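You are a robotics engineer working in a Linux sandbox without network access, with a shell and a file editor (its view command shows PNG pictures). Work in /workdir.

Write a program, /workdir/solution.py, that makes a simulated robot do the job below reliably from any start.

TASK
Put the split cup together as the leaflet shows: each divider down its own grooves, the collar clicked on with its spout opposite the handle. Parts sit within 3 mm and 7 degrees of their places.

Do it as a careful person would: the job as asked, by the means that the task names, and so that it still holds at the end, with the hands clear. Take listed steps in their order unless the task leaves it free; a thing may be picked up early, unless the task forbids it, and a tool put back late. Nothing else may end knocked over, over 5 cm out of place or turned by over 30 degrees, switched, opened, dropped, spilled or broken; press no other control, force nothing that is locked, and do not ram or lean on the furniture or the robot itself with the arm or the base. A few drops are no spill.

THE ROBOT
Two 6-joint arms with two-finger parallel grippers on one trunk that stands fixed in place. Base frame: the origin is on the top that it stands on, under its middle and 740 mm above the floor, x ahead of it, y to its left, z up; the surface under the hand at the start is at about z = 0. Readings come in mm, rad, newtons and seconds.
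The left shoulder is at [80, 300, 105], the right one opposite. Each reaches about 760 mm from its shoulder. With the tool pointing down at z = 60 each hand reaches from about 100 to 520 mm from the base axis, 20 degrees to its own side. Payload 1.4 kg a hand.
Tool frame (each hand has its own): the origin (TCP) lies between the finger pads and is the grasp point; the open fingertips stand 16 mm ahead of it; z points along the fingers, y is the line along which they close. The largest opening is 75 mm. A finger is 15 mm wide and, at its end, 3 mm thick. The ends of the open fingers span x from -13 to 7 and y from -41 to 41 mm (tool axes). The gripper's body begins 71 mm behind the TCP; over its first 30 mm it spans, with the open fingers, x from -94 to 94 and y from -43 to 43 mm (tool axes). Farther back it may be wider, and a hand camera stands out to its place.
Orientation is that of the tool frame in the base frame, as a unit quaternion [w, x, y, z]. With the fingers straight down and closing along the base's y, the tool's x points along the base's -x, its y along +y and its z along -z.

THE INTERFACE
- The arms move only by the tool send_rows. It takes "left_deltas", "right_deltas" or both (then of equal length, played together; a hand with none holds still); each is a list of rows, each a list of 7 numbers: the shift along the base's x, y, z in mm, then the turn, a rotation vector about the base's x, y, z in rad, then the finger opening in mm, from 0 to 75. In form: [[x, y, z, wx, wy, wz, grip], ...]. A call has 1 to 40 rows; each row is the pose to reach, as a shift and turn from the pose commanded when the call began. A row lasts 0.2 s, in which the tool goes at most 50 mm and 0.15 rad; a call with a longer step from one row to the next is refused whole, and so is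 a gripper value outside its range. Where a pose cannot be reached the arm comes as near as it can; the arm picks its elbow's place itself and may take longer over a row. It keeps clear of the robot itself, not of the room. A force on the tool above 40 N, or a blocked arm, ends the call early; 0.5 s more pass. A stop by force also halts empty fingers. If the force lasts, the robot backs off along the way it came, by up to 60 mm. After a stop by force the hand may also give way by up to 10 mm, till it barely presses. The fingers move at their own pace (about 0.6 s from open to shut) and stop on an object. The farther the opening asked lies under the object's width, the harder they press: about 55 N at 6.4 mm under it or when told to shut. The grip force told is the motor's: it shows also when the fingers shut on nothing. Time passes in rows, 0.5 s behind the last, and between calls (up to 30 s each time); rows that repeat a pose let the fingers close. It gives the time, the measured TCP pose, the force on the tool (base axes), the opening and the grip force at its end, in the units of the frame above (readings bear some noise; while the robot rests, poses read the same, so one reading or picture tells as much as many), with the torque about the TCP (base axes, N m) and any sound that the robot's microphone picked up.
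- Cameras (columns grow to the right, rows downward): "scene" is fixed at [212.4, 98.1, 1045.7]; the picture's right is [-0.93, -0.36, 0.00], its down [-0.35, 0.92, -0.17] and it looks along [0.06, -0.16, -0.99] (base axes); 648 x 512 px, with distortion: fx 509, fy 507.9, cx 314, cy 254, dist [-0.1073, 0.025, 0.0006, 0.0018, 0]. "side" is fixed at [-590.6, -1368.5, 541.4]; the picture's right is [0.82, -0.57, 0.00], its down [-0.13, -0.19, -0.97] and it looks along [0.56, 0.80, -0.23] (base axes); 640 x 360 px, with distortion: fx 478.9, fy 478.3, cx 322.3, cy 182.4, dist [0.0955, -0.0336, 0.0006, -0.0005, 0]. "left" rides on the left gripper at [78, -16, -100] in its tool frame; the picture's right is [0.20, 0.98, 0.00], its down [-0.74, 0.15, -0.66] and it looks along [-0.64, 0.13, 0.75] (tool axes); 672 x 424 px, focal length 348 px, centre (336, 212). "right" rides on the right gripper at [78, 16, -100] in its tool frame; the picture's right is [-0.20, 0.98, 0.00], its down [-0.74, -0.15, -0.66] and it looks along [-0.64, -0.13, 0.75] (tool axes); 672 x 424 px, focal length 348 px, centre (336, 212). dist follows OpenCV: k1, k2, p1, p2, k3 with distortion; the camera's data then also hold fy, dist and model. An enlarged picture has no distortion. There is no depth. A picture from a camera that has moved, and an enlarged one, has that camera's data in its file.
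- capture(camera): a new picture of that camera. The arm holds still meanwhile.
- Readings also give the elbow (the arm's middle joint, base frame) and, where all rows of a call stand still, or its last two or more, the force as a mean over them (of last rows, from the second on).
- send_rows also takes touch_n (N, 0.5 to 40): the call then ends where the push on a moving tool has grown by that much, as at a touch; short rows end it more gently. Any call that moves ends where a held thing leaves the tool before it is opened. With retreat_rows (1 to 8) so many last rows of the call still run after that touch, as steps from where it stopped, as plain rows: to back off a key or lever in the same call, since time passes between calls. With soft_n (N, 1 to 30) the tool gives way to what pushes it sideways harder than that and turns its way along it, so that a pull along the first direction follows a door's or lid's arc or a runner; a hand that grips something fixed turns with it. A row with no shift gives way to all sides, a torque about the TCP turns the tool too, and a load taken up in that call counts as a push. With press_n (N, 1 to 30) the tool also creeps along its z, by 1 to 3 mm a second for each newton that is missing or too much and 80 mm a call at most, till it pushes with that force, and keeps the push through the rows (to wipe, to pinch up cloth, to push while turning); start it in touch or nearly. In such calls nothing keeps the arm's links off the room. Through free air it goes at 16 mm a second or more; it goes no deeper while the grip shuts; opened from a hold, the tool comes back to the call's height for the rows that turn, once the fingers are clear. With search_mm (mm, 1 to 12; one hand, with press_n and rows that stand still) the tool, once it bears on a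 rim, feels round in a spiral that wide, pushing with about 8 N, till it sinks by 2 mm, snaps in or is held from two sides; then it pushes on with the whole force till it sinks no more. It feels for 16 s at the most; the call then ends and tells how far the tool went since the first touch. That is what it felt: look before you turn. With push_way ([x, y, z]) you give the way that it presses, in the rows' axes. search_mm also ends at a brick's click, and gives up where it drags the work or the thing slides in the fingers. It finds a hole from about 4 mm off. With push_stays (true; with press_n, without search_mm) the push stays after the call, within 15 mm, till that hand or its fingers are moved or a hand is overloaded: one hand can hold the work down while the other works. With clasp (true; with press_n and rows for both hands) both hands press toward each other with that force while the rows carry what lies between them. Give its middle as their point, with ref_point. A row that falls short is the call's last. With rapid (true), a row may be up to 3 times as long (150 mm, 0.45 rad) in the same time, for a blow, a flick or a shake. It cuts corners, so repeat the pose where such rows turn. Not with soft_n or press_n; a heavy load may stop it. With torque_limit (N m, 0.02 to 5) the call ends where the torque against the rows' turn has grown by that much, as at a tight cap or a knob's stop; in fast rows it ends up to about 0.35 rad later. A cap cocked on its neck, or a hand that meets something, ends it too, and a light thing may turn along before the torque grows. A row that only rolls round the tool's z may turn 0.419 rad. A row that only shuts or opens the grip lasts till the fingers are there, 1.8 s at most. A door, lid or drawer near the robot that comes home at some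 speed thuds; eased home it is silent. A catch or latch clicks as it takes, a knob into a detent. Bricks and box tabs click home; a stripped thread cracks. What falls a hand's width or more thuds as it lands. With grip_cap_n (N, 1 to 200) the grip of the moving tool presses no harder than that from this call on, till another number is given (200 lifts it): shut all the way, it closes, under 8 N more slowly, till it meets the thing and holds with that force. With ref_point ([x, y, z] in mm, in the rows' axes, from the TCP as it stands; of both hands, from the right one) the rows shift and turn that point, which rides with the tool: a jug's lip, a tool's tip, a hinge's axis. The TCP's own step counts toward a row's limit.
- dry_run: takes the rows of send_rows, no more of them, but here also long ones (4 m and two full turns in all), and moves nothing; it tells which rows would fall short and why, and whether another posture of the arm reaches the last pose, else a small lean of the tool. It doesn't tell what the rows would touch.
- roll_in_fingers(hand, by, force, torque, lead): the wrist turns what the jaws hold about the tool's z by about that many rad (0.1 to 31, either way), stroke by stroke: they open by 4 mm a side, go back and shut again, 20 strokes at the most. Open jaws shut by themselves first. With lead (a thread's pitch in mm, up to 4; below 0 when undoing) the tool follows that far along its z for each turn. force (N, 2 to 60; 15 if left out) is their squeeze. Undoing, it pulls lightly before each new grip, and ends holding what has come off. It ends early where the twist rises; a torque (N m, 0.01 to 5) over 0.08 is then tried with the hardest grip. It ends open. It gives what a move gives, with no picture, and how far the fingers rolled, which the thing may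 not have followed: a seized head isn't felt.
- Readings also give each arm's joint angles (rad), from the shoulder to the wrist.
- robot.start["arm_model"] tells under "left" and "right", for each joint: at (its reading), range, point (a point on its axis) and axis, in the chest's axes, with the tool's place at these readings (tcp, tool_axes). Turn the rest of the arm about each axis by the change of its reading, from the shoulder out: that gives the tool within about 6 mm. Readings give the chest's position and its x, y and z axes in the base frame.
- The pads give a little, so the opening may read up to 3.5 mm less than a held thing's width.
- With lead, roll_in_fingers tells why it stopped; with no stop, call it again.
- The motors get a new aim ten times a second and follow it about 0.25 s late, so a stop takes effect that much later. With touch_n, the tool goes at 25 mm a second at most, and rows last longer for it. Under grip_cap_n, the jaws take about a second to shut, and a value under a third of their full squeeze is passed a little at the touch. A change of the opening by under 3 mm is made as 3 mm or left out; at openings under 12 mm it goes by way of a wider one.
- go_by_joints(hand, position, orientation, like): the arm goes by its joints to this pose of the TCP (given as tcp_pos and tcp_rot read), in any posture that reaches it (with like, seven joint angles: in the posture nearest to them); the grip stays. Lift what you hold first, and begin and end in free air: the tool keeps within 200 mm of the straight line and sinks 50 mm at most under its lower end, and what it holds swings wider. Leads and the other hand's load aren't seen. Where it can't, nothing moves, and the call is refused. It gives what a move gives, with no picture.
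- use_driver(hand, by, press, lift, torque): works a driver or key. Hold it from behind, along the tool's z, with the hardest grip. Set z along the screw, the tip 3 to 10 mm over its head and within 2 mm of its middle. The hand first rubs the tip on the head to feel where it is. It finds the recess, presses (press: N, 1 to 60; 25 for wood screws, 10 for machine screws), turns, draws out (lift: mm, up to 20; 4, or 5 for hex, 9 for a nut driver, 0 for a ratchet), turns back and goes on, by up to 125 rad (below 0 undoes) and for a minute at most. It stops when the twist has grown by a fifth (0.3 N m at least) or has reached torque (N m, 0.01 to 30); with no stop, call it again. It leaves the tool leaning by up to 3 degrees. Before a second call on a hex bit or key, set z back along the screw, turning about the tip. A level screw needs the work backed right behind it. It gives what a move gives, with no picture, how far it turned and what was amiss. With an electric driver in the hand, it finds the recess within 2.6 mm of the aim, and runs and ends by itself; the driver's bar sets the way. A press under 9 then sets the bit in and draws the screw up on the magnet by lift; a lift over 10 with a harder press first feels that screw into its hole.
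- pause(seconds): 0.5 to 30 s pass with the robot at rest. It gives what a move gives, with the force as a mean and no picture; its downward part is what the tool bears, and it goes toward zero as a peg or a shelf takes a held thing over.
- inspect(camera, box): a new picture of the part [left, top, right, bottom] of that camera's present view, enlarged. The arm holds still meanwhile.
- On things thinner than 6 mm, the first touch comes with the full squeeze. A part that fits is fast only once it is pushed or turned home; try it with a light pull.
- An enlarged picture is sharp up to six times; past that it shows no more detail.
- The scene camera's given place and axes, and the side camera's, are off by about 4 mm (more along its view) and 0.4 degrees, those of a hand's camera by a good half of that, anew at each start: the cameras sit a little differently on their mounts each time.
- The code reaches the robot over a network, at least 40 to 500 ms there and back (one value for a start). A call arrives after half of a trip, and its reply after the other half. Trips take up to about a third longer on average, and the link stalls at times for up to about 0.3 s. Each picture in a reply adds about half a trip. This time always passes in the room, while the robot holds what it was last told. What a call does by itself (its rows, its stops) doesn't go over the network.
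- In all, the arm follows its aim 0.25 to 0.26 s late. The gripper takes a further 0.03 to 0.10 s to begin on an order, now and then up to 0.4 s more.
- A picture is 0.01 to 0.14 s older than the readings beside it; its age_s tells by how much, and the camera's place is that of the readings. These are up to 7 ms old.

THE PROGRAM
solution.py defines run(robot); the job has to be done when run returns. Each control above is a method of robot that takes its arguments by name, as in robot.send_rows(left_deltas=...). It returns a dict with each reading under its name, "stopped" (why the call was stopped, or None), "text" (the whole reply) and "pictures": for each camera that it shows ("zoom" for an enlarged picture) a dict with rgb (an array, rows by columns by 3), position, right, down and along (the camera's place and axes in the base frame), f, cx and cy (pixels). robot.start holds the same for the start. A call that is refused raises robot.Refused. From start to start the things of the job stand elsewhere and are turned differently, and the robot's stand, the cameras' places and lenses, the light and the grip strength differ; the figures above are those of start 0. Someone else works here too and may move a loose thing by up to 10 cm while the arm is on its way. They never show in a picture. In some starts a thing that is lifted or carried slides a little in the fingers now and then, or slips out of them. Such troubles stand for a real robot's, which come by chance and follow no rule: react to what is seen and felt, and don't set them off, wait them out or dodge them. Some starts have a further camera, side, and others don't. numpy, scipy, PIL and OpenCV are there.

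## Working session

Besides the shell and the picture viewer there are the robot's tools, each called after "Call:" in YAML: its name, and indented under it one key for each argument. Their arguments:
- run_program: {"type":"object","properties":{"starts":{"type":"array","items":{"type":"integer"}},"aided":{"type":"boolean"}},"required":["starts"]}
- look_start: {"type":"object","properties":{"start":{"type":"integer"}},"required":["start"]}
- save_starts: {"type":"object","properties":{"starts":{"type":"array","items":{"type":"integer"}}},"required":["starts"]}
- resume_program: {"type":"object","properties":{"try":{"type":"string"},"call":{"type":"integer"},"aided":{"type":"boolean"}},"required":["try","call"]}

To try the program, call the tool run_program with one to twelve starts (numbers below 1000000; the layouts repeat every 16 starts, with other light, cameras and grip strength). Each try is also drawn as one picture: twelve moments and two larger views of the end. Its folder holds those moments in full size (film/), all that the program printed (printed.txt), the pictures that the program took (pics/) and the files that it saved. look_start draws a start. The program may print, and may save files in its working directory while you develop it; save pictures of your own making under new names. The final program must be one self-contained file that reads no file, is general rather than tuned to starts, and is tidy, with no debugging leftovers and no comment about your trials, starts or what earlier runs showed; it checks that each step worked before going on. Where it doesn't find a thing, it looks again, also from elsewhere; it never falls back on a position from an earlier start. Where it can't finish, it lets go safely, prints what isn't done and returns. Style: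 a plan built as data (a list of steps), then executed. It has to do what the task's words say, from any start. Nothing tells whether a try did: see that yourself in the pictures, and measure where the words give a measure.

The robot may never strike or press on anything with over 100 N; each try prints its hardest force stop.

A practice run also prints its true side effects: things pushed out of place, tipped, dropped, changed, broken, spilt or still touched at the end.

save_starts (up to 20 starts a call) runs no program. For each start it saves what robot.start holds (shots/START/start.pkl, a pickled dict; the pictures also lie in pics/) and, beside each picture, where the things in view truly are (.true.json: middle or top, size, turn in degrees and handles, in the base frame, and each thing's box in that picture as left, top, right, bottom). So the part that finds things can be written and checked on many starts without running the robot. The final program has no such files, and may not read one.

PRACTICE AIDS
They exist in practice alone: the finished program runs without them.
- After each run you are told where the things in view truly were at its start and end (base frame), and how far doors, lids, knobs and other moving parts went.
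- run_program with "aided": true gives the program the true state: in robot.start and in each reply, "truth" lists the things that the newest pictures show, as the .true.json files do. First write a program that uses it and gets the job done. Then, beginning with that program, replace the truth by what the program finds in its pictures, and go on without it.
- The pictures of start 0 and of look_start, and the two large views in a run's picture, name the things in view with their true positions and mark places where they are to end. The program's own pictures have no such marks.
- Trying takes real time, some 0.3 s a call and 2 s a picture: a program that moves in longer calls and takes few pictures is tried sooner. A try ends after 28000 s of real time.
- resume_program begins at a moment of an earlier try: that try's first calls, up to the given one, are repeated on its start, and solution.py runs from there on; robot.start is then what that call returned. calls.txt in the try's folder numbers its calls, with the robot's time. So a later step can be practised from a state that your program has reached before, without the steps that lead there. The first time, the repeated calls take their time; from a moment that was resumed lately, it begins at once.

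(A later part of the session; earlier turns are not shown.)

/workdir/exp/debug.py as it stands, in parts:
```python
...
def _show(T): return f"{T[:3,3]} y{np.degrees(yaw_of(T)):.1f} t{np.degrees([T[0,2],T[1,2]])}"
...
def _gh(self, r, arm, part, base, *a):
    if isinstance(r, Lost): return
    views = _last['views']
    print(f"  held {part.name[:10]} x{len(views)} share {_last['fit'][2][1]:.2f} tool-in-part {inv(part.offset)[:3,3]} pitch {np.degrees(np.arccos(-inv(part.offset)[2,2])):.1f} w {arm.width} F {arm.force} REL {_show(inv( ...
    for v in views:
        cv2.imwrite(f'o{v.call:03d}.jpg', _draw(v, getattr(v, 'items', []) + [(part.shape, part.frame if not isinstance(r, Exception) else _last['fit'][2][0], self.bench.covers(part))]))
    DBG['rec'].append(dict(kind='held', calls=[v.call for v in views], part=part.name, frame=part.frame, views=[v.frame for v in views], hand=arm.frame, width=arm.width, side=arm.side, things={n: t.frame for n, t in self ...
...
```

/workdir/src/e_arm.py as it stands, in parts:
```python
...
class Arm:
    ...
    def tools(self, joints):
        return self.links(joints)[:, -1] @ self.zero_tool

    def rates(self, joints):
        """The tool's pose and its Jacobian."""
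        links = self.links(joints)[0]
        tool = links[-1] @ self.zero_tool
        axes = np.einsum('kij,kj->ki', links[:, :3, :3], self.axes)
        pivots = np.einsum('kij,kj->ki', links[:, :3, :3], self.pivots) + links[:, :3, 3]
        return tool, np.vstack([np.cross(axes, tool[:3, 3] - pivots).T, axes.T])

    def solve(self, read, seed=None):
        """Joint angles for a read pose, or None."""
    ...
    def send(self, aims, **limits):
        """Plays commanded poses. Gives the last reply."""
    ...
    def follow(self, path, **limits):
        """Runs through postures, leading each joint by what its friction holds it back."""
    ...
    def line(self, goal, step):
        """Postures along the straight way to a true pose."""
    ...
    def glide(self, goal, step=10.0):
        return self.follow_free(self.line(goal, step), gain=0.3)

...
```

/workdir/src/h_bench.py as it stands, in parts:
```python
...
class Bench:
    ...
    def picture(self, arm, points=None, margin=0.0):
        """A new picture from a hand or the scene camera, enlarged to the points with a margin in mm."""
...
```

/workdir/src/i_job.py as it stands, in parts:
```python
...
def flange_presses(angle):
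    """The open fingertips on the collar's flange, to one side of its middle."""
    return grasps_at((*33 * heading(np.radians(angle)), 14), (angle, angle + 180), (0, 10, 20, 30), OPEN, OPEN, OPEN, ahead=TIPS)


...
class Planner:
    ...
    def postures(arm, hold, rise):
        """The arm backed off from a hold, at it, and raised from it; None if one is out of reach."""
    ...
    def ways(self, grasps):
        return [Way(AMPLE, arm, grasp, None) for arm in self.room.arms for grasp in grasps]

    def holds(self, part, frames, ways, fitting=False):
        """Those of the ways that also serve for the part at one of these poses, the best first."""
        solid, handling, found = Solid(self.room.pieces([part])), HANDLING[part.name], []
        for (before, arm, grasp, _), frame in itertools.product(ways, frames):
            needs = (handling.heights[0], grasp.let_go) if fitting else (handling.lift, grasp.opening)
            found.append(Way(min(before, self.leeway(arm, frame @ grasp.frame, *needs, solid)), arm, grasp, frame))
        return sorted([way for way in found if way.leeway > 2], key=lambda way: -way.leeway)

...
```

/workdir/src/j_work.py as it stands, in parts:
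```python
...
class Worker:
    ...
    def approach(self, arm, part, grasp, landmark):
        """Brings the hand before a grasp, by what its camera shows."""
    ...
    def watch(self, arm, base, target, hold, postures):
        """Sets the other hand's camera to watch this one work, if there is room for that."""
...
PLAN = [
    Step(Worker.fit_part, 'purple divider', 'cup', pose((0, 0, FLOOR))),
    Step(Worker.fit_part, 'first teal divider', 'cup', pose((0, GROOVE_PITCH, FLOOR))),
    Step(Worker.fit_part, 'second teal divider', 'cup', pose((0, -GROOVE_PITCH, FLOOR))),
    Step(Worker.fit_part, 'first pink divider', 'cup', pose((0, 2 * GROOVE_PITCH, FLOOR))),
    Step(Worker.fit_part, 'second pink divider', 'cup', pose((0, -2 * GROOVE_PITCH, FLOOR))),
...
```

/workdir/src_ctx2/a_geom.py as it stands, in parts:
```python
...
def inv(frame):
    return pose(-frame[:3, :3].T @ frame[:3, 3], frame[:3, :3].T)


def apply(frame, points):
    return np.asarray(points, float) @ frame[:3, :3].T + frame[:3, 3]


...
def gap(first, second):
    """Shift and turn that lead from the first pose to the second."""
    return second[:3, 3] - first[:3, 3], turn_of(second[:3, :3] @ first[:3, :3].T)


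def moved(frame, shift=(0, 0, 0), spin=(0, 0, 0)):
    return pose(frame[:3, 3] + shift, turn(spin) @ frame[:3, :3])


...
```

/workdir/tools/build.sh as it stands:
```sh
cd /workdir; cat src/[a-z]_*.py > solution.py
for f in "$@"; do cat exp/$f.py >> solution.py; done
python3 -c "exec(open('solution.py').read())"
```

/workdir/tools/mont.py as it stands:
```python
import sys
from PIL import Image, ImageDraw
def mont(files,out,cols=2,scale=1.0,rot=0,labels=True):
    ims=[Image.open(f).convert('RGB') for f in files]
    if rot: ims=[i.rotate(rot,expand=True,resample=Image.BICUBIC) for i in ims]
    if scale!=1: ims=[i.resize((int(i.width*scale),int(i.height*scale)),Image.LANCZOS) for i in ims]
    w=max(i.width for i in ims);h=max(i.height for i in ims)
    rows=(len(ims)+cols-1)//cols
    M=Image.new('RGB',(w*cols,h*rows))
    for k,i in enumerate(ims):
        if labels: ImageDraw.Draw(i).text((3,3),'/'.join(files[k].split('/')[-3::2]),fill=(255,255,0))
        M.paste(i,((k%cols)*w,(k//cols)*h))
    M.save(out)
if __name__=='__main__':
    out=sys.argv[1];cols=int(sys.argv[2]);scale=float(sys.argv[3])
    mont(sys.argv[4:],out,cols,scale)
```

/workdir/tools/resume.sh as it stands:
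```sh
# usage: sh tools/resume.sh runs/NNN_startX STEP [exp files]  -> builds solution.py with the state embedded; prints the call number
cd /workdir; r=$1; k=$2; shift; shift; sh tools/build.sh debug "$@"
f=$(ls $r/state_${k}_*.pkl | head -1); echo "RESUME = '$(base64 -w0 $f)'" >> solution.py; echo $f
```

```bash
cd /workdir; cut -c1-210 runs/014_start0/printed.txt | sed -n '8,200p' | grep -v "^  #[0-9]* travel" | sed 's/tool-in-part/tip/; s/ F \[[^]]*\]//' | head -150
```

```text
#9 ===== STEP 0 fit_part purple divider
#9 t=17 CHOOSE purple divider: left lee 11 w 3 pitch 45 bearing 0 final True to [339.7 -53.4   5.2] y-89.7 t[ 0. -0.]
  #12 left sees rack share 0.82 hand off [ 1.1 11.5  1. ] [ 0.3 -0.4  0. ]
  #14 left sees rack share 0.81 hand off [-0.4  0.4 -0.6] [ 0.   0.2 -0.1]
  #21 right sees cup share 0.68 hand off [ 5.7 -3.8 -2.3] [-2.4  2.4 -1.2]
  held purple div x1 share 0.82 tip [ -1.3  -2.5 108.5] pitch 47.0 w 2.1 REL [ -6.5  -0.2 112.2] y-0.5 t[1.5 0.1] ERR [ 0.9  0.5 -0.3] yaw 0.5 tilts 1,0
    #26 at 96: aside 0.8 above -2.6 [-1.2  0.8]
  held purple div x1 share 0.81 tip [ -2.6  -1.1 109.3] pitch 47.0 w 2.1 REL [-0.2 -1.  97.8] y-0.2 t[0.7 0.4] ERR [ 0.4  1.  -0.7] yaw -0.2 tilts 1,0
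    #28 at 96: aside 0.8 above -3.4 [-0.2 -1. ]
  held purple div x1 share 0.82 tip [ -2.2  -0.9 109.4] pitch 46.9 w 2.1 REL [-0.3  0.5 76.8] y0.2 t[-0.1 -0. ] ERR [ 0.5 -0.2 -0.7] yaw 0.2 tilts 0,0
    #31 at 72: aside 0.5 above -0.4 [-0.3  0.5]
    #32 at 1: aside 0.9 above 1.9 [ 0.9 -0.9]
#34 ===== STEP 1 fit_part first teal divider
#34 t=78 CHOOSE first teal divider: left lee 11 w 3 pitch 45 bearing 0 final True to [356.9 -53.5   5.2] y-89.9 t[-0. -0.]
  #37 left sees rack share 0.82 hand off [-0.1 -2.8  0.9] [ 0.1 -0.3 -0.5]
  held first teal x1 share 0.72 tip [ -0.4  -1.2 107.6] pitch 46.5 w 2.1 REL [ -5.3  16.4 113.8] y0.1 t[1.3 0.4] ERR [ 0.8 -0.4 -0.7] yaw 0.1 tilts 1,0
    #47 at 96: aside 1.1 above -3.1 [-1.9  0.8]
  held first teal x1 share 0.74 tip [ -1.7   0.7 108.4] pitch 46.6 w 2.1 REL [-0.7 16.  97.3] y-0.2 t[0.8 0.3] ERR [ 1.3 -0.5 -0.2] yaw -0.2 tilts 1,0
    #49 at 96: aside 0.9 above -3.9 [-0.7 -1. ]
  held first teal x1 share 0.72 tip [ -1.6   1.  108.5] pitch 46.9 w 2.1 REL [-1.1 18.4 74.5] y0.4 t[ 0.4 -0.6] ERR [ 1.8  0.3 -1. ] yaw 0.4 tilts 0,0
    #52 at 72: aside 1.3 above -2.7 [-1.1  1.4]
    #53 at 1: aside 0.5 above 1.9 [-0.5  0.6]
#55 ===== STEP 2 fit_part second teal divider
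#55 t=124 CHOOSE second teal divider: left lee 11 w 3 pitch 45 bearing 0 final True to [322.8 -53.5   5.2] y-89.9 t[-0. -0.]
  #58 left sees rack share 0.83 hand off [ 0.9  2.3 -1. ] [-0.   0.4  0.6]
  held second tea x1 share 0.79 tip [ -0.2   1.5 107.6] pitch 46.3 w 2.1 REL [ -7.3 -19.  114.3] y-1.0 t[ 1.3 -0.6] ERR [-0.6  0.5 -0.2] yaw 0.0 tilts 1,0
    #68 at 96: aside 1.3 above -1.3 [-1.9  1.1]
  held second tea x1 share 0.78 tip [ -1.6   3.6 108.3] pitch 46.4 w 2.1 REL [ -0.7 -18.   99.2] y-0.1 t[ 0.6 -0.2] ERR [-0.1  0.5 -0.3] yaw -0.1 tilts 1,0
    #70 at 96: aside 0.8 above -2.0 [-0.7 -1. ]
  held second tea x1 share 0.77 tip [ -1.5   3.6 108.6] pitch 46.1 w 2.1 REL [ -0.6 -16.8  76.3] y-0.1 t[ 0.2 -0. ] ERR [ 0.2 -0.2 -0.2] yaw -0.1 tilts 0,0
    #73 at 72: aside 0.4 above -0.9 [-0.6  0.2]
    #74 at 1: aside 0.7 above 1.1 [ 0.1 -0.8]
#76 ===== STEP 3 fit_part first pink divider
#76 t=177 CHOOSE first pink divider: left lee 11 w 3 pitch 45 bearing 0 final True to [373.9 -53.2   5.2] y-89.9 t[-0. -0.]
  #79 left sees rack share 0.87 hand off [-0.5 -0.  -0.7] [-0.1 -0.2 -0.6]
  held first pink x1 share 0.82 tip [ -2.2  -1.5 110.4] pitch 46.3 w 2.1 REL [ -1.4  33.8 117.1] y-0.5 t[0.5 0. ] ERR [ 1.7  1.5 -0.4] yaw -0.5 tilts 1,0
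    #89 at 96: aside 1.4 above -6.0 [-2.7 -0.7]
  held first pink x1 share 0.81 tip [ -2.8   1.4 109.4] pitch 46.2 w 2.1 REL [-2.  30.6 96.2] y0.0 t[0.9 0.4] ERR [ 1.9  1.6 -1.3] yaw 0.0 tilts 1,0
    #91 at 96: aside 2.7 above -5.0 [-2.  -3.4]
    #92 at 96: aside 0.6 above -3.1 [-1.  -0.3]
  held first pink x1 share 0.80 tip [ -2.9   1.4 109.2] pitch 46.3 w 2.1 REL [-1.1 33.8 98.4] y-0.1 t[0.2 0.2] ERR [ 1.1  1.4 -1.1] yaw -0.1 tilts 0,0
    #94 at 96: aside 0.6 above -2.8 [-1.1 -0.2]
  held first pink x1 share 0.81 tip [ -2.2   1.1 109.2] pitch 46.0 w 2.1 REL [ 1.3 33.9 76.5] y-0.3 t[-0.2  0.3] ERR [ 0.2  0.5 -1. ] yaw -0.3 tilts 0,0
    #97 at 72: aside 0.7 above -0.7 [ 1.3 -0.1]
    #98 at 1: aside 0.9 above 1.8 [ 1.2 -1. ]
#100 ===== STEP 4 fit_part second pink divider
#100 t=247 CHOOSE second pink divider: left lee 11 w 3 pitch 45 bearing 0 final True to [305.9 -53.5   5.1] y-89.8 t[-0. -0.]
  #103 left sees rack share 0.88 hand off [-0.1 -1.4 -0.4] [0.1 0.1 0. ]
  held second pin x1 share 0.87 tip [  0.2   0.2 108.6] pitch 46.4 w 2.1 REL [ -4.9 -36.5 113.2] y-1.0 t[1.3 0.4] ERR [ 0.8  0.7 -0.3] yaw -1.0 tilts 1,0
    #113 at 96: aside 0.9 above -2.8 [-1.8  0. ]
  held second pin x1 share 0.87 tip [ -1.    1.9 108.4] pitch 46.4 w 2.1 REL [ -0.7 -35.7  98.5] y-0.2 t[ 0.7 -0. ] ERR [ 0.3  0.1 -1. ] yaw -1.2 tilts 1,0
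    #115 at 96: aside 1.3 above -2.7 [-0.7 -1.7]
    #116 at 96: aside 1.0 above -1.4 [-1.8  0.6]
  held second pin x1 share 0.87 tip [ -1.    1.9 108.5] pitch 46.3 w 2.1 REL [ -1.7 -33.5  99.7] y-0.1 t[0.3 0.1] ERR [ 0.7  0.6 -0.8] yaw -1.1 tilts 0,0
    #118 at 96: aside 0.9 above -1.5 [-1.7  0.5]
  held second pin x1 share 0.84 tip [ -0.9   1.3 107.8] pitch 46.7 w 2.1 REL [ -1.  -33.5  77.7] y-0.0 t[ 0.5 -0.7] ERR [-0.1 -0.3  0.1] yaw -1.0 tilts 0,0
    #121 at 72: aside 0.6 above 0.5 [-1.   0.5]
    #122 at 1: aside 0.6 above 2.1 [0.3 0.7]
#124 ===== STEP 5 fit_part handle
#124 t=309 CHOOSE handle: right lee 11 w 17.4 pitch 0 bearing 0 final False to [252.8  70.2   0. ] y-50.0 t[0. 0.]
  #127 right sees handle share 0.72 hand off [2.3 5.3 3.4] [ 0.5 -0.1  1.6]
  #129 right sees handle share 0.72 hand off [ 0.1  0.2 -1.4] [ 0.2  0.5 -0. ]
  #131 right sees handle share 0.73 hand off [ 0.3 -0.   0.1] [ 0.   0.1 -0.1]
#143 t=355 CHOOSE handle: left lee 11 w 17.4 pitch 15 bearing 0 final True to [338.9  29.   19.9] y-89.5 t[-0. -0.]
  #148 left sees handle share 0.76 hand off [-2.8 14.1 -2.6] [-0.6 -0.5  0.7]
  #150 left sees handle share 0.71 hand off [-0.1  0.7  1.1] [ 0.2  0.3 -0. ]
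  #157 right sees cup share 0.69 hand off [-0.4 -1.  -0.2] [-1.1 -0.3 -1.9]
  #162 left sees cup share 0.71 hand off [ 1.9 -8.1  1.1] [ 0.7  0.3 -1.5]
  held handle x2 share 0.69 tip [-21.6  -1.1  51.5] pitch 13.7 w 17.8 REL [-74.3   2.1 120.9] y-1.1 t[-0.9  0.6] ERR [ 0.9 -0.   0.3] yaw 0.9 tilts 1,0
    #164 at 80: aside 0.6 above -3.0 [ 0.3 -0.8]
  #167 left sees cup share 0.70 hand off [-0.   8.2  2.7] [-1.6  0.3  0.7]
  held handle x2 share 0.65 tip [-28.6  -3.1  57. ] pitch 15.2 w 17.8 REL [-83.6   0.2  94.2] y0.4 t[0.5 1.5] ERR [ 2.5  1.6 -1.4] yaw 1.4 tilts 1,0
    #168 at 80: aside 1.1 above -5.9 [-0.9  0.2]
    #169 at 80: aside 1.1 above -1.5 [-0.9  0.1]
    #170 at 80: aside 0.5 above 0.5 [-0.4  0.1]
  #173 left sees cup share 0.70 hand off [ 0.2 -0.  -0.1] [ 0.1 -0.1 -0.2]
  held handle x2 share 0.66 tip [-28.5  -3.   57.5] pitch 15.1 w 17.8 REL [-83.3  -0.  100. ] y-0.0 t[ 0.1 -0.2] ERR [ 2.3  1.4 -1.5] yaw 2.0 tilts 1,0
    #174 at 80: aside 0.6 above -0.0 [-0.5 -0. ]
  #178 left sees cup share 0.70 hand off [ 0.4 -0.3 -0.9] [-0.1  0.1  0.1]
  held handle x2 share 0.62 tip [-28.1  -3.   56.6] pitch 15.3 w 17.8 REL [-82.7   1.6  86.1] y0.3 t[-0.  -0.3] ERR [ 2.8  1.9 -1.4] yaw 2.3 tilts 1,0
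    #179 at 66: aside 1.0 above 0.1 [0.1 1.6]
  #183 left sees cup share 0.75 hand off [ 0.4 -7.2 -3.3] [ 1.2 -0.2 -0.5]
  held handle x2 share 0.65 tip [-22.5  -1.3  51.7] pitch 14.5 w 17.8 REL [-82.7   0.7  69. ] y-1.0 t[ 0.5 -0.8] ERR [0.2 0.6 0.5] yaw 1.0 tilts 1,0
    #184 at 48: aside 0.7 above 1.0 [0.  0.7]
    #185 at 0: aside 0.6 above 2.2 [ 0.3 -0.5]
#187 ===== STEP 6 fit_part collar
#187 t=448 CHOOSE collar: right lee 11 w 46 pitch 0 bearing 180 final True to [339.7 -54.   83.8] y-89.2 t[-0. -0.]
  #190 right sees collar share 0.79 hand off [ 3.8 10.3 -0.6] [ 0.8 -0.5  0.6]
  #192 right sees collar share 0.80 hand off [ 0.2  0.4 -0.3] [ 0.1 -0.1  0. ]
  #200 left sees cup share 0.65 hand off [-2.5 -5.9  0.3] [ 1.4 -0.1  0.8]
  #205 right sees cup share 0.74 hand off [ 0.3 -3.7  1.8] [-0.6  0.3 -0.8]
  held collar x2 share 0.75 tip [62.9 -1.  28.6] pitch 0.1 w 45.4 REL [  3.2   1.5 126.9] y0.5 t[-0.2  0.3] ERR [-0.1 -1.2 -0.6] yaw 0.5 tilts 0,0
    #207 at 17: aside 0.3 above -2.3 [ 0.2 -0.2]
  #210 right sees cup share 0.77 hand off [-0.2  1.9 -0.2] [-0.2  0.1  0.5]
  held collar x2 share 0.77 tip [62.9 -0.9 29. ] pitch 0.2 w 45.4 REL [-1.8 -1.6 98.1] y0.4 t[-0.4  0.4] ERR [-0.2 -1.2 -0.4] yaw 0.4 tilts 0,0
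    #211 at 17: aside 2.1 above -2.9 [-1.8 -1.6]
    #212 at 17: aside 0.6 above -1.5 [0.8 0.2]
  #215 right sees cup share 0.75 hand off [-0.   1.6  0.9] [-0.8  0.1 -0. ]
  held collar x2 share 0.67 tip [62.6 -0.7 28.9] pitch 1.1 w 45.4 REL [ -0.5  -1.5 100.5] y1.2 t[-0.4  0.7] ERR [-1.9  0.6  1. ] yaw 1.2 tilts 0,0
    #216 at 17: aside 2.2 above -0.5 [-0.5 -1.5]
    #217 at 17: aside 0.8 above -0.3 [ 0.7 -0.6]
  #220 right sees cup share 0.74 hand off [-0.7 -0.2 -0.4] [ 0.1 -0.2 -0.2]
  held collar x2 share 0.70 tip [62.7 -0.6 28.6] pitch 1.0 w 45.4 REL [  1.2  -0.5 100.5] y-0.4 t[-0.4  0.1] ERR [-1.3 -0.1  1. ] yaw 1.6 tilts 0,0
    #221 at 17: aside 1.3 above -0.5 [ 1.2 -0.5]
    #222 at 17: aside 0.7 above -0.6 [ 0.1 -0.6]
  #225 right sees cup share 0.74 hand off [ 0.2 -1.1 -0.5] [0.7 0.1 0.3]
  held collar x2 share 0.77 tip [62.7 -1.  28.9] pitch 0.4 w 45.4 REL [ 1.1  0.6 99.8] y-0.4 t[ 0.4 -0.2] ERR [-0.2 -0.2  0.2] yaw 0.6 tilts 1,0
    #226 at 17: aside 1.3 above -1.2 [1.1 0.6]
    #227 at 17: aside 1.2 above -0.1 [0.1 1.2]
  #230 right sees cup share 0.76 hand off [-0.1  0.   0.2] [-0.1 -0.1 -0.1]
  held collar x2 share 0.76 tip [63.1 -1.1 29.1] pitch 0.4 w 45.4 REL [ -0.3   1.4 100.9] y-0.4 t[-0.  -0.1] ERR [-0.5 -0.8 -0.7] yaw 0.6 tilts 0,0
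    #231 at 17: aside 1.4 above -0.1 [-0.3  1.4]
    #232 at 17: aside 0.2 above 0.3 [ 0.  -0.2]
  #235 right sees cup share 0.76 hand off [ 0.4  0.3 -0.2] [0. 0. 0.]
  held collar x2 share 0.76 tip [62.6 -1.  29. ] pitch 0.3 w 45.4 REL [  0.3   0.1 101.1] y-0.1 t[0. 0.] ERR [ 0.3 -0.3 -0.5] yaw -0.1 tilts 0,0
    #236 at 17: aside 0.3 above 0.1 [0.3 0.1]
  #240 right sees cup share 0.79 hand off [ 0.1 -1.2  0.4] [ 0.1  0.  -0.1]
  held collar x2 share 0.75 tip [63.1 -1.  29.3] pitch 0.3 w 45.4 REL [ 0.1  0.  88.6] y0.2 t[0.2 0. ] ERR [ 0.3 -0.2  0. ] yaw 0.2 tilts 0,0
    #241 at 4: aside 0.2 above 0.6 [0.1 0. ]
#243 ===== STEP 7 press_home collar
  #248 left sees cup share 0.82 hand off [ 0.3  4.5 -2.9] [-0.   0.  -0.7]
Traceback (most recent call last):
  File "solution.py", line 1549, in run
    try: _run(robot)
         ~~~~^^^^^^^
  File "solution.py", line 1435, in run
    step.action(worker, step)
    ~~~~~~~~~~~^^^^^^^^^^^^^^
  File "solution.py", line 1531, in action
    _snap(worker, k); print(f"#{DBG['calls']} ===== STEP {k} {step.action.__name__} {step.part}"); step.action(worker, st)
                                                                                                   ~~~~~~~~~~~^^^^^^^^^^^^
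  File "solution.py", line 1406, in press_home
    self.approach(arm, part, grasp, base)
    ~~~~~~~~~~~~~^^^^^^^^^^^^^^^^^^^^^^^^
  File "solution.py", line 1252, in approach
    self.room.travel(arm, postures[0])
    ~~~~~~~~~~~~~~~~^^^^^^^^^^^^^^^^^^
  File "solution.py", line 1468, in g
    try: r = f(self, *a, **k)
             ~^^^^^^^^^^^^^^^
  File "solution.py", line 820, in travel
    raise Trouble(f'there is no clear way for the {arm.side} arm')
<run_path>.Trouble: there is no clear way for the left arm
END calls 252 t=604
```

View /workdir/runs/014_start0/film.png

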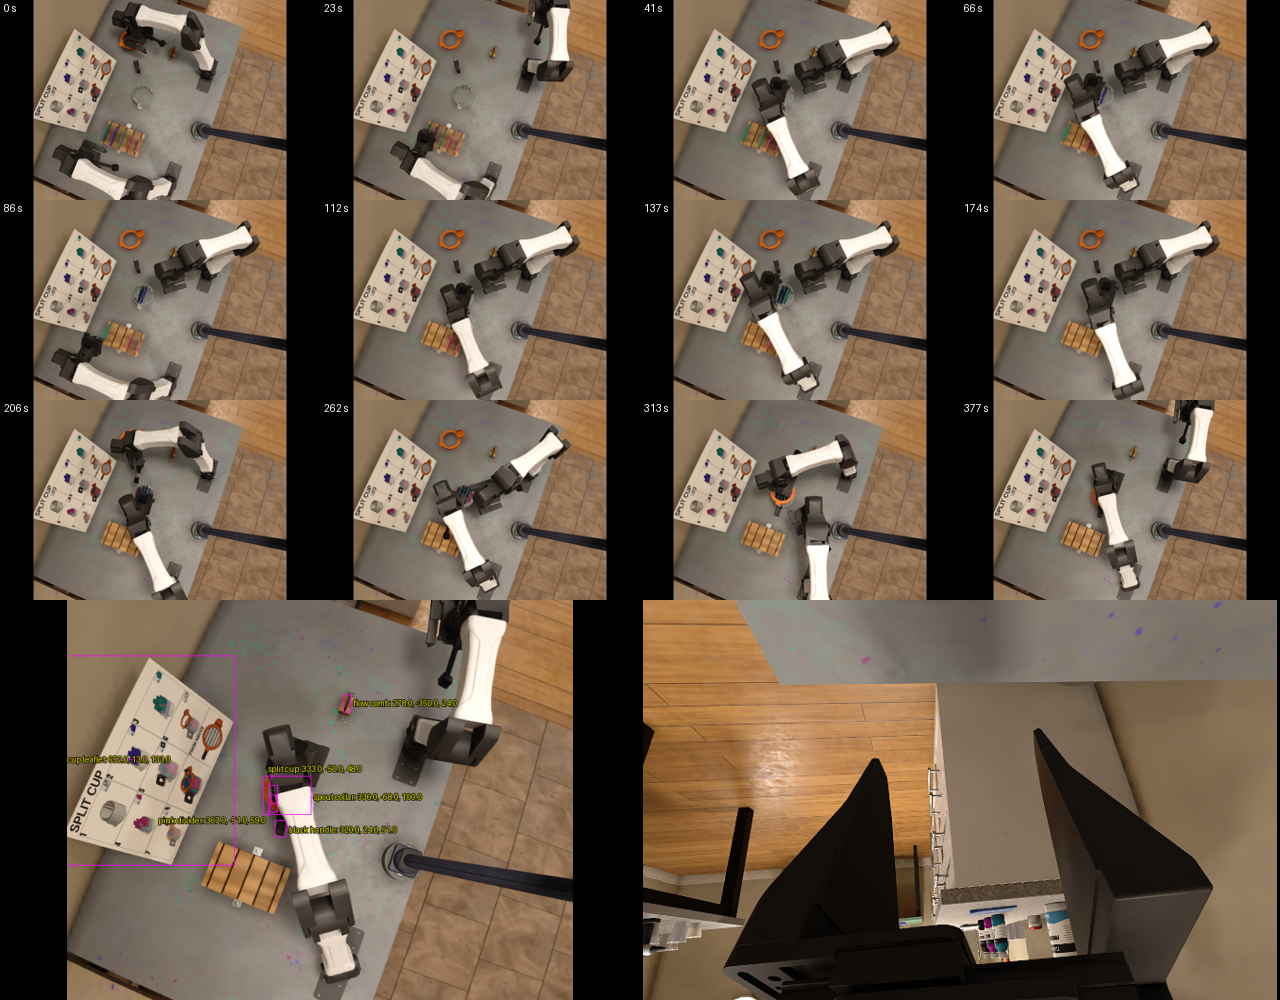

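```bash
cd /workdir; sed -n '243,260p' runs/014_start0/calls.txt; ls runs/014_start0/film runs/014_start0/*.pkl; python3 tools/mont.py v/m.png 2 0.9 runs/014_start0/o162.jpg runs/014_start0/o167.jpg runs/014_start0/o168.jpg runs/014_start0/o166.jpg runs/014_start0/o239.jpg runs/014_start0/o248.jpg
```

```text
243 358.0 s send_rows
244 361.1 s dry_run
245 366.7 s send_rows
246 366.8 s dry_run
247 368.9 s send_rows
248 369.0 s inspect
249 371.8 s send_rows
250 373.1 s send_rows
251 376.1 s send_rows
252 377.4 s send_rows
runs/014_start0/rec.pkl
runs/014_start0/state_0_9.pkl
runs/014_start0/state_1_34.pkl
runs/014_start0/state_2_55.pkl
runs/014_start0/state_3_76.pkl
runs/014_start0/state_4_100.pkl
runs/014_start0/state_5_124.pkl
runs/014_start0/state_6_187.pkl
runs/014_start0/state_7_243.pkl

runs/014_start0/film:
00_0s.png
01_23s.png
02_41s.png
03_66s.png
04_86s.png
05_112s.png
06_137s.png
07_174s.png
08_206s.png
09_262s.png
10_313s.png
11_377s.png
```

View /workdir/v/m.png

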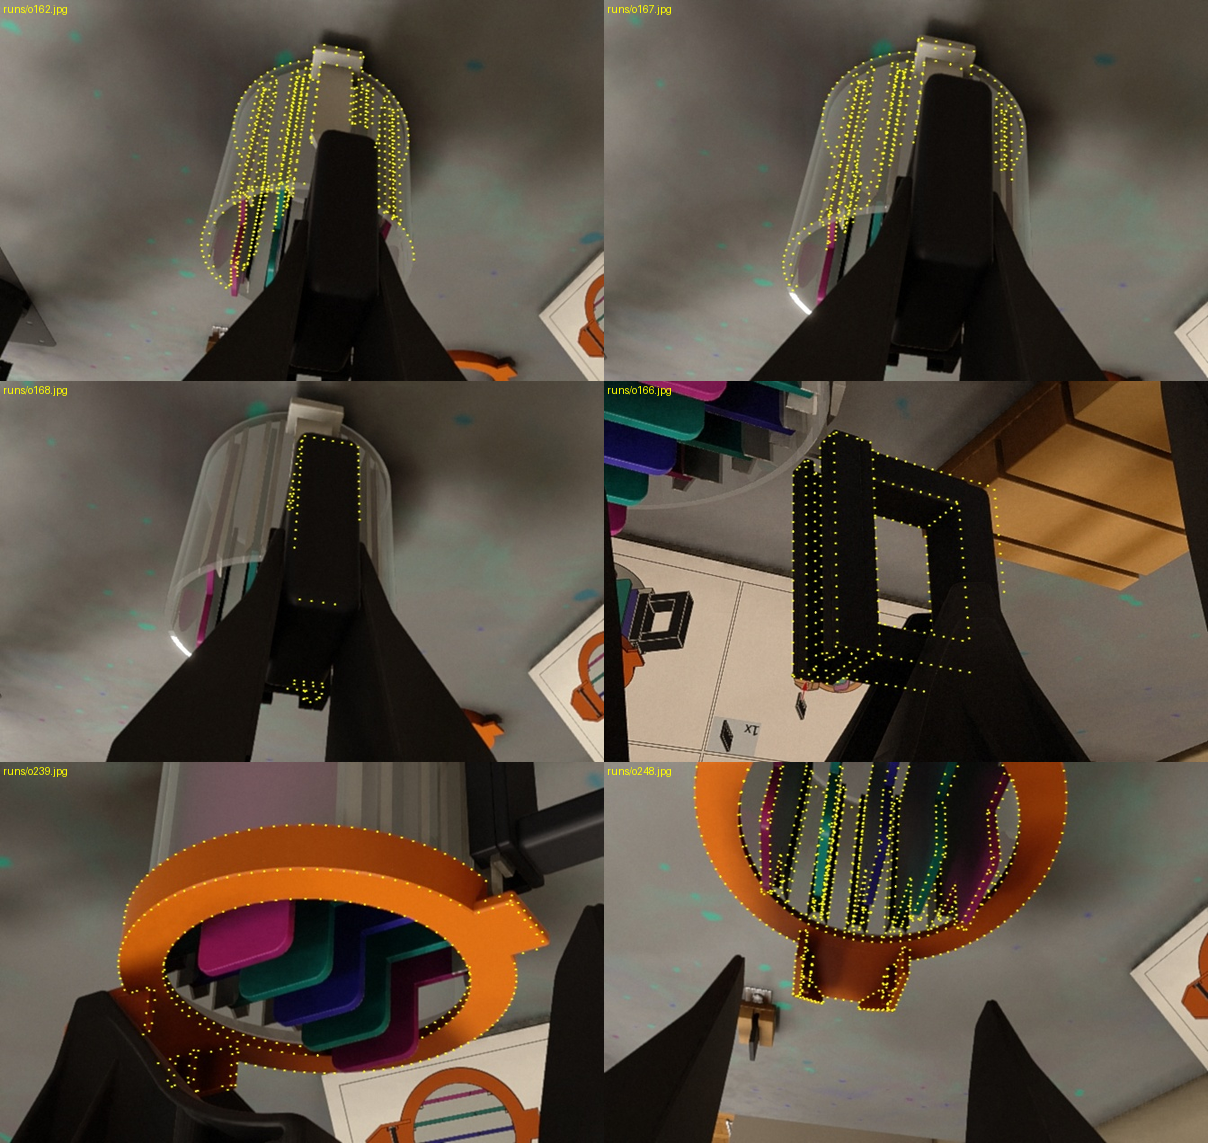

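```bash
cd /workdir; cat > exp/e8.py <<'E'
def _press(self, step):
    part, base = self.bench.things[step.part], self.bench.things[step.base]
    way = self.planner.holds(part, [part.frame], self.planner.ways(flange_presses(0)))[0]
    _, arm, grasp, _ = way
    print(arm.side, _show(grasp.frame))
    hold = part.frame @ grasp.frame
    self.watch(arm, base, apply(part.frame, (0, 0, 10)), hold, self.planner.postures(arm, hold, 30))
    self.approach(arm, part, grasp, base)
    arm.glide(moved(part.frame @ grasp.frame, (0, 0, 20)))
    arm.glide(moved(part.frame @ grasp.frame, (0, 0, 8)), 4)
    def say(r):
        cmd = arm.solve(arm.aim, arm.joints); J = arm.rates(arm.joints)[1]
        W = np.r_[arm.force, np.array(r[arm.side + '_wrist_torque']) * 1000]
        print('tip', apply(inv(base.frame) @ arm.frame, (0, 0, 16)), 'cmd-read', gap(arm.read, arm.aim)[0], 'F', arm.force, 'dq', (cmd - arm.joints) * 1000, 'tau', J.T @ W / 100)
        return r
    say(arm.send([arm.aim] * 2))
    for k in range(14):
        r = say(arm.send([moved(arm.aim, (0, 0, -3))] * 3))
        if k in (4, 8): self.bench.picture(self.watcher, apply(part.frame, part.shape.bulk), 15)
        if abs(arm.force[2]) > 28 or apply(inv(base.frame) @ arm.frame, (0, 0, 16))[2] < 92: break
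    print(r['text'])
    self.bench.picture(self.watcher, apply(part.frame, part.shape.bulk), 15)
    arm.glide(moved(arm.frame, (0, 0, 25)))
    self.bench.picture(self.watcher, apply(part.frame, part.shape.bulk), 15)
PLAN[7] = PLAN[7]._replace(action=_press)
del PLAN[8]
E
sh tools/resume.sh runs/014_start0 7 e8
```

```text
runs/014_start0/state_7_243.pkl
```

Call:
resume_program:
  try: "runs/014_start0"
  call: 243
  aided: true

```text
start 0: the program ran to its end; ended at 391 s after 28 calls; force stops 0; side effects: none; picture: runs/015_start0/film.png
truly, at the start (base frame, mm): purple divider middle [399.0, 180.0, 62.0], turned -90.0 degrees; teal divider middle [357.0, 180.0, 62.0], turned -90.0 degrees; teal divider middle [441.0, 180.0, 62.0], turned -90.0 degrees; pink divider middle [273.0, 180.0, 62.0], turned -90.0 degrees; pink divider middle [315.0, 180.0, 62.0], turned -90.0 degrees; black handle middle [428.0, -196.0, 32.0], turned -55.0 degrees; flow comb middle [278.0, -350.0, 24.0], turned 0.0 degrees; spout collar middle [524.0, -347.0, 14.0], turned -130.0 degrees; split cup middle [338.0, -52.0, 48.0], turned -90.0 degrees; cup leaflet middle [652.0, 13.0, 133.0], turned -90.0 degrees
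truly, at the end (base frame, mm): purple divider middle [336.0, -60.0, 59.0], turned -89.0 degrees; teal divider middle [353.0, -61.0, 59.0], turned -89.0 degrees; teal divider middle [319.0, -60.0, 59.0], turned -89.0 degrees; pink divider middle [370.0, -60.0, 59.0], turned -89.0 degrees; pink divider middle [302.0, -62.0, 59.0], turned -89.0 degrees; black handle middle [335.0, 22.0, 51.0], turned -89.0 degrees; flow comb middle [278.0, -350.0, 24.0], turned 0.0 degrees; spout collar middle [336.0, -72.0, 100.0], turned -87.0 degrees; split cup middle [336.0, -53.0, 48.0], turned -89.0 degrees; cup leaflet middle [652.0, 13.0, 133.0], turned -90.0 degrees
 -4.3  5.7] dq [ -2.    1.5  19.4 -15.9   3.4  -2.6] tau [ -7.1 -23.9 -26.8 -16.3   0.7  -1.3]
tip [ 32.8   1.1 102.3] cmd-read [ 1.5  0.7 -8.4] F [ 1.8 -3.6  5.8] dq [ -2.4   7.3  19.5 -15.8   2.1  -3.4] tau [  3.4 -24.4 -22.7 -10.5  -2.9  -0.5]
tip [ 33.2   0.8 102.2] cmd-read [  1.8   1.  -11.3] F [ 4. -4.  7.] dq [ -2.9  10.3  25.4 -20.2   3.   -4.5] tau [ -4.1 -29.5 -29.1 -14.8  -1.2  -1.2]
tip [ 33.3   0.7 102.1] cmd-read [  1.9   1.  -14.2] F [ 3.8 -3.5  8.2] dq [ -2.1  20.6  18.1 -14.5   5.9  -3.8] tau [ -4.9 -34.6 -31.5 -13.8  -0.8  -0.9]
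tip [ 33.4   0.7 101.9] cmd-read [  1.9   1.1 -17. ] F [ 2.9 -3.   7.4] dq [ -1.6  21.4  27.4 -22.3   8.   -2.5] tau [ -2.7 -30.8 -27.2 -10.9  -1.4  -0.6]
tip [ 33.7   0.5 102. ] cmd-read [  2.1   1.3 -20.1] F [ 2.6 -2.3  9.3] dq [ -2.   30.6  22.8 -18.5   8.6  -2.5] tau [ -3.4 -39.6 -31.6 -10.1  -1.7  -0.4]
tip [ 33.8   0.8 102. ] cmd-read [  1.9   1.4 -23. ] F [ 3.7 -2.   9.3] dq [ -1.9  30.2  34.7 -28.    8.2  -2.6] tau [ -8.3 -39.  -31.9 -10.6  -0.3  -0.9]
tip [ 34.2   0.5 101.9] cmd-read [  2.2   1.7 -25.9] F [ 1.5 -1.1  9.4] dq [ -2.4  37.4  32.9 -26.6   9.   -4. ] tau [ -2.3 -39.9 -28.7  -6.1  -2.4   0.2]
tip [ 34.4   0.5 101.8] cmd-read [  2.2   1.8 -28.8] F [ 1.7 -1.1 11.7] dq [ -2.   41.2  37.4 -30.5  10.2  -4.4] tau [ -2.9 -50.1 -35.5  -7.2  -2.7   0.1]
tip [ 34.6   0.5 101.5] cmd-read [  2.2   1.9 -31.5] F [ 1.7 -1.2 12.1] dq [ -1.8  48.2  35.1 -29.   11.4  -3.7] tau [ -2.4 -51.5 -36.7  -7.4  -2.8  -0.1]
tip [ 34.8   0.4 100.7] cmd-read [  2.3   2.1 -33.7] F [ 2.2 -2.1 12.1] dq [ -0.9  50.6  39.2 -32.9  15.2  -3.9] tau [ -2.  -51.3 -38.8  -9.8  -3.3  -0. ]
clock: 389.4
left_tcp_pos: [335.9, -95.2, 119.6]
left_tcp_rot: [0.168, 0.678, 0.702, -0.142]
left_force: [2.2, -2.1, 12.1]
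left_mean force: [2.59, -1.91, 13.22]
left_wrist_torque: [0.18, 0.46, -0.09]
left_width: 74.8
left_grasp_force: 0.1
left_joint angles: [0.934, 0.634, 0.0, 1.021, 1.1, 1.349, -0.56]
left_elbow: [165.2, 158.1, 318.1]
right_tcp_pos: [171.1, -167.6, 200.3]
right_tcp_rot: [0.2, -0.379, 0.899, 0.087]
right_force: [0.4, 0.8, 0.9]
right_mean force: [0.76, 0.11, 1.53]
right_wrist_torque: [-0.04, -0.01, 0.0]
right_width: 75.0
right_grasp_force: 0.1
right_joint angles: [0.883, -0.552, 0.0, 1.927, 1.326, 1.602, 0.077]
right_elbow: [-15.2, -391.1, 329.8]
left joints allow a turn about the tool's z of: [1.396, -2.618]
chest position: [0.0, -0.0, 105.1]
chest axes: [[1.0, 0.0, 0.0001], [0.0, 1.0, 0.0], [-0.0001, 0.0, 1.0]]
END calls 271 t=480
```

```bash
cd /workdir; head -14 runs/015_start0/printed.txt | cut -c1-200; ls runs/015_start0/pics | grep png; f=$(ls runs/015_start0/pics/*zoom.png | tail -4); python3 tools/mont.py v/m.png 2 0.8 $f
```

```text
left [27.5  0.  29. ] y180.0 t[19.6  0. ]
  #245 travel right -> [ 180.9 -169.8  197.9] off [-0.7  1.6 -1.2] 
  #246 right sees cup share 0.60 hand off [ 1.  -4.9 -7.2] [ 1.3 -0.7  1.1]
  #248 travel left -> [340.3 -65.1 163.1] off [-0.6  0.9 -3.2] 
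  #249 left sees cup share 0.81 hand off [ 0.5  4.2 -3.1] [ 0.1  0.1 -0.8]
tip [ 32.2   1.  103.4] cmd-read [1.4 0.3 5.4] F [ 4.2 -5.1  3. ] dq [ -1.6 -14.    4.4  -6.5   3.   -1.2] tau [ -2.5 -12.2 -19.7 -16.6   0.2  -1.4]
tip [ 32.6   1.1 102.9] cmd-read [1.3 0.7 2.9] F [ 3.3 -4.7  3.4] dq [ -2.2 -14.2  14.4 -12.2   2.   -2.1] tau [  0.  -14.1 -19.3 -14.6  -0.4  -1.2]
tip [ 32.6   1.1 102.7] cmd-read [1.4 0.7 0.1] F [ 3.6 -4.7  4.6] dq [ -2.7  -7.9  14.1 -11.8   1.   -1.7] tau [ -0.8 -19.4 -23.1 -15.3  -0.4  -1.7]
tip [ 32.7   1.1 102.6] cmd-read [ 1.4  0.7 -2.8] F [ 3.5 -4.9  5.7] dq [ -3.1  -2.8  16.2 -13.1  -0.3  -2.5] tau [ -0.4 -23.7 -25.9 -15.4  -0.9  -0.8]
tip [ 32.8   1.  102.6] cmd-read [ 1.5  0.7 -5.7] F [ 4.8 -4.3  5.7] dq [ -2.    1.5  19.4 -15.9   3.4  -2.6] tau [ -7.1 -23.9 -26.8 -16.3   0.7  -1.3]
tip [ 32.8   1.1 102.3] cmd-read [ 1.5  0.7 -8.4] F [ 1.8 -3.6  5.8] dq [ -2.4   7.3  19.5 -15.8   2.1  -3.4] tau [  3.4 -24.4 -22.7 -10.5  -2.9  -0.5]
tip [ 33.2   0.8 102.2] cmd-read [  1.8   1.  -11.3] F [ 4. -4.  7.] dq [ -2.9  10.3  25.4 -20.2   3.   -4.5] tau [ -4.1 -29.5 -29.1 -14.8  -1.2  -1.2]
tip [ 33.3   0.7 102.1] cmd-read [  1.9   1.  -14.2] F [ 3.8 -3.5  8.2] dq [ -2.1  20.6  18.1 -14.5   5.9  -3.8] tau [ -4.9 -34.6 -31.5 -13.8  -0.8  -0.9]
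tip [ 33.4   0.7 101.9] cmd-read [  1.9   1.1 -17. ] F [ 2.9 -3.   7.4] dq [ -1.6  21.4  27.4 -22.3   8.   -2.5] tau [ -2.7 -30.8 -27.2 -10.9  -1.4  -0.6]
283_zoom.png
287_zoom.png
296_zoom.png
301_zoom.png
308_zoom.png
310_zoom.png
```

View /workdir/v/m.png

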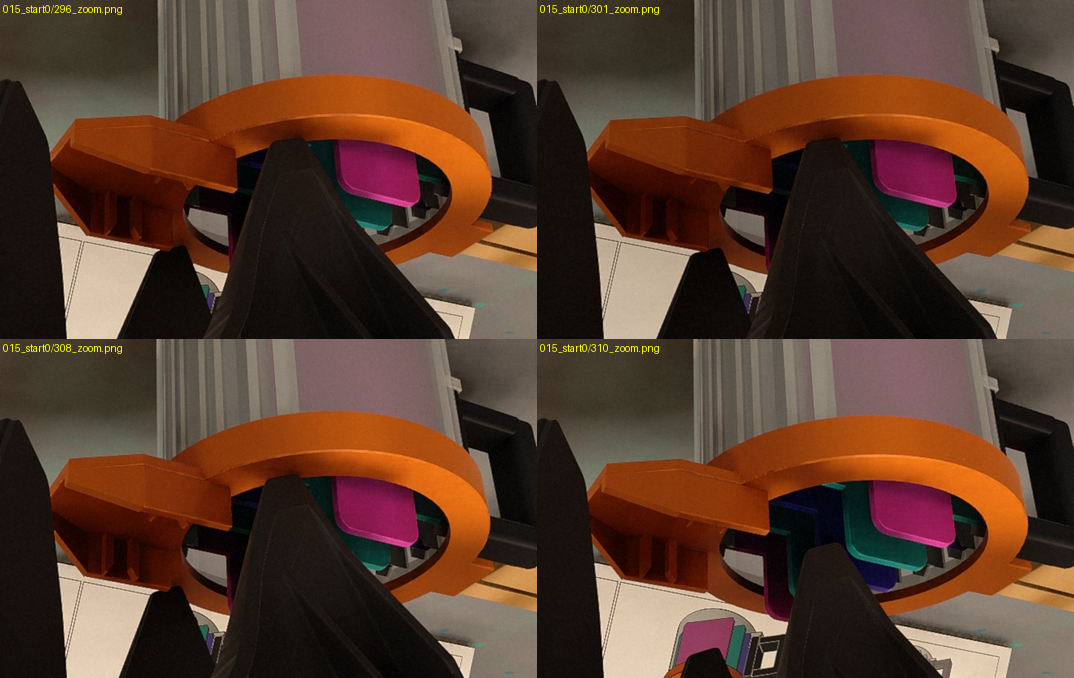

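```bash
cd /workdir
cat > exp/e8.py <<'E'
def _press(self, step):
    part, base = self.bench.things[step.part], self.bench.things[step.base]
    way = self.planner.holds(part, [part.frame], self.planner.ways(flange_presses(0)))[0]
    _, arm, grasp, _ = way
    hold = part.frame @ grasp.frame
    self.watch(arm, base, apply(part.frame, (0, 0, 10)), hold, self.planner.postures(arm, hold, 30))
    self.approach(arm, part, grasp, base)
    arm.glide(moved(part.frame @ grasp.frame, (0, 0, 20)))
    arm.glide(moved(part.frame @ grasp.frame, (0, 0, 8)), 4)
    r = arm.follow(arm.line(moved(part.frame @ grasp.frame, (0, 0, 0)), 2))
    def say(r):
        cmd = arm.solve(arm.aim, arm.joints); J = arm.rates(arm.joints)[1]
        F = np.array(r.get(arm.side + '_mean force', arm.force))
        W = np.r_[F, np.array(r[arm.side + '_wrist_torque']) * 1000]
        print('tip', apply(inv(base.frame) @ arm.frame, (0, 0, 16)), 'F', F, 'dq', (cmd - arm.joints) * 1000, 'tau', J.T @ W / 100)
        return r
    say(r)
    K = np.array([80, 80, 80, 40, 10, 10]) * 1e3
    q0 = arm.joints + arm.bias; J = arm.rates(arm.joints)[1]
    F = np.array([0, 0, -1.]); W = np.r_[F, np.cross(16 * arm.read[:3, 2], F)]
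    for f in (5, 10, 15, 20, 24, 28, 32):
        r = say(arm.send([arm.tools(q0 + (J.T @ W) * g / K)[0] for g in (f - 3, f - 1.5, f, f, f)]))
        if f in (15, 24): self.bench.picture(self.watcher, apply(part.frame, part.shape.bulk), 15)
        if r['stopped'] or apply(inv(base.frame) @ arm.frame, (0, 0, 16))[2] < 92: break
    self.bench.picture(self.watcher, apply(part.frame, part.shape.bulk), 15)
    say(arm.send([arm.tools(q0 + (J.T @ W) * g / K)[0] for g in np.linspace(f, 0, 6)]))
    arm.glide(moved(arm.frame, (0, 0, 25)))
    self.bench.picture(self.watcher, apply(part.frame, part.shape.bulk), 15)
PLAN[7] = PLAN[7]._replace(action=_press)
del PLAN[8]
E
sh tools/resume.sh runs/014_start0 7 e8
```

```text
runs/014_start0/state_7_243.pkl
```

Call:
resume_program:
  try: "runs/014_start0"
  call: 243
  aided: true

```text
start 0: the program ran to its end; ended at 388 s after 22 calls; force stops 0; side effects: none; picture: runs/016_start0/film.png
truly, at the start (base frame, mm): purple divider middle [399.0, 180.0, 62.0], turned -90.0 degrees; teal divider middle [357.0, 180.0, 62.0], turned -90.0 degrees; teal divider middle [441.0, 180.0, 62.0], turned -90.0 degrees; pink divider middle [273.0, 180.0, 62.0], turned -90.0 degrees; pink divider middle [315.0, 180.0, 62.0], turned -90.0 degrees; black handle middle [428.0, -196.0, 32.0], turned -55.0 degrees; flow comb middle [278.0, -350.0, 24.0], turned 0.0 degrees; spout collar middle [524.0, -347.0, 14.0], turned -130.0 degrees; split cup middle [338.0, -52.0, 48.0], turned -90.0 degrees; cup leaflet middle [652.0, 13.0, 133.0], turned -90.0 degrees
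truly, at the end (base frame, mm): purple divider middle [336.0, -60.0, 59.0], turned -89.0 degrees; teal divider middle [353.0, -61.0, 59.0], turned -89.0 degrees; teal divider middle [319.0, -60.0, 59.0], turned -89.0 degrees; pink divider middle [370.0, -60.0, 59.0], turned -89.0 degrees; pink divider middle [302.0, -62.0, 59.0], turned -89.0 degrees; black handle middle [335.0, 22.0, 51.0], turned -89.0 degrees; flow comb middle [278.0, -350.0, 24.0], turned 0.0 degrees; spout collar middle [336.0, -72.0, 99.0], turned -89.0 degrees; split cup middle [336.0, -53.0, 48.0], turned -89.0 degrees; cup leaflet middle [652.0, 13.0, 133.0], turned -90.0 degrees
  #245 travel right -> [ 180.9 -169.8  197.9] off [-0.7  1.6 -1.2] 
  #246 right sees cup share 0.59 hand off [ 1.1 -5.1 -7.2] [ 1.3 -0.7  1.1]
  #248 travel left -> [340.3 -64.7 163. ] off [-0.6  0.5 -3.1] 
  #249 left sees cup share 0.81 hand off [ 0.4  4.3 -3. ] [ 0.   0.  -0.8]
tip [ 33.5  -1.  102.7] F [ 4.  -4.4  4.7] dq [ 1.9  1.3  6.  -8.4 -6.   4.3] tau [ -3.4 -19.3 -23.1 -14.9   0.2  -1.5]
tip [ 33.1  -0.9 101.8] F [ 2.7 -2.8  7.5] dq [ 0.8 32.4  5.4 11.3  5.4  0.6] tau [ -2.3 -33.2 -28.1 -11.9  -0.1  -1.4]
tip [ 32.7  -0.9 100.4] F [-1.9  2.6  8.2] dq [ 1.3 61.5 18.7 20.4 12.3 -1.3] tau [  0.9 -37.2 -16.6   5.3  -1.9   0.6]
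tip [32.5 -0.6 99.4] F [-1.4  2.1 13. ] dq [ 1.5 88.2 37.7 25.8 17.2 -1.8] tau [ -0.6 -58.7 -31.3   2.1  -1.9   1.2]
tip [32.9 -1.2 97.6] F [-2.9  4.6 17.2] dq [ -1.4 112.6  57.6  30.7  20.   -3.4] tau [  0.  -78.6 -37.9   7.5  -2.5   0.7]
tip [32.2 -1.  96.2] F [-1.9  3.1 21.4] dq [  0.3 130.4  76.9  30.2  27.2  -1.2] tau [ -1.3 -96.7 -52.2   2.5  -2.5   1.4]
tip [30.9 -1.6 93.3] F [-1.1  2.2 25.9] dq [  0.3 158.   73.2  44.8  30.6  -4.7] tau [  -1.1 -116.8  -67.    -1.7   -2.9    0.5]
tip [31.  -2.1 88.6] F [-1.9  2.3 28.4] dq [  0.1 171.8  86.9  49.9  38.1  -2.5] tau [   1.3 -127.7  -72.1   -0.3   -4.6    1.5]
tip [ 33.1  -0.6 101.9] F [ 2.9 -4.6  3.9] dq [  2.    5.9 -17.5  10.1  -0.   -3.2] tau [  1.  -16.2 -20.4 -13.8  -1.3  -0.7]
END calls 265 t=45
```

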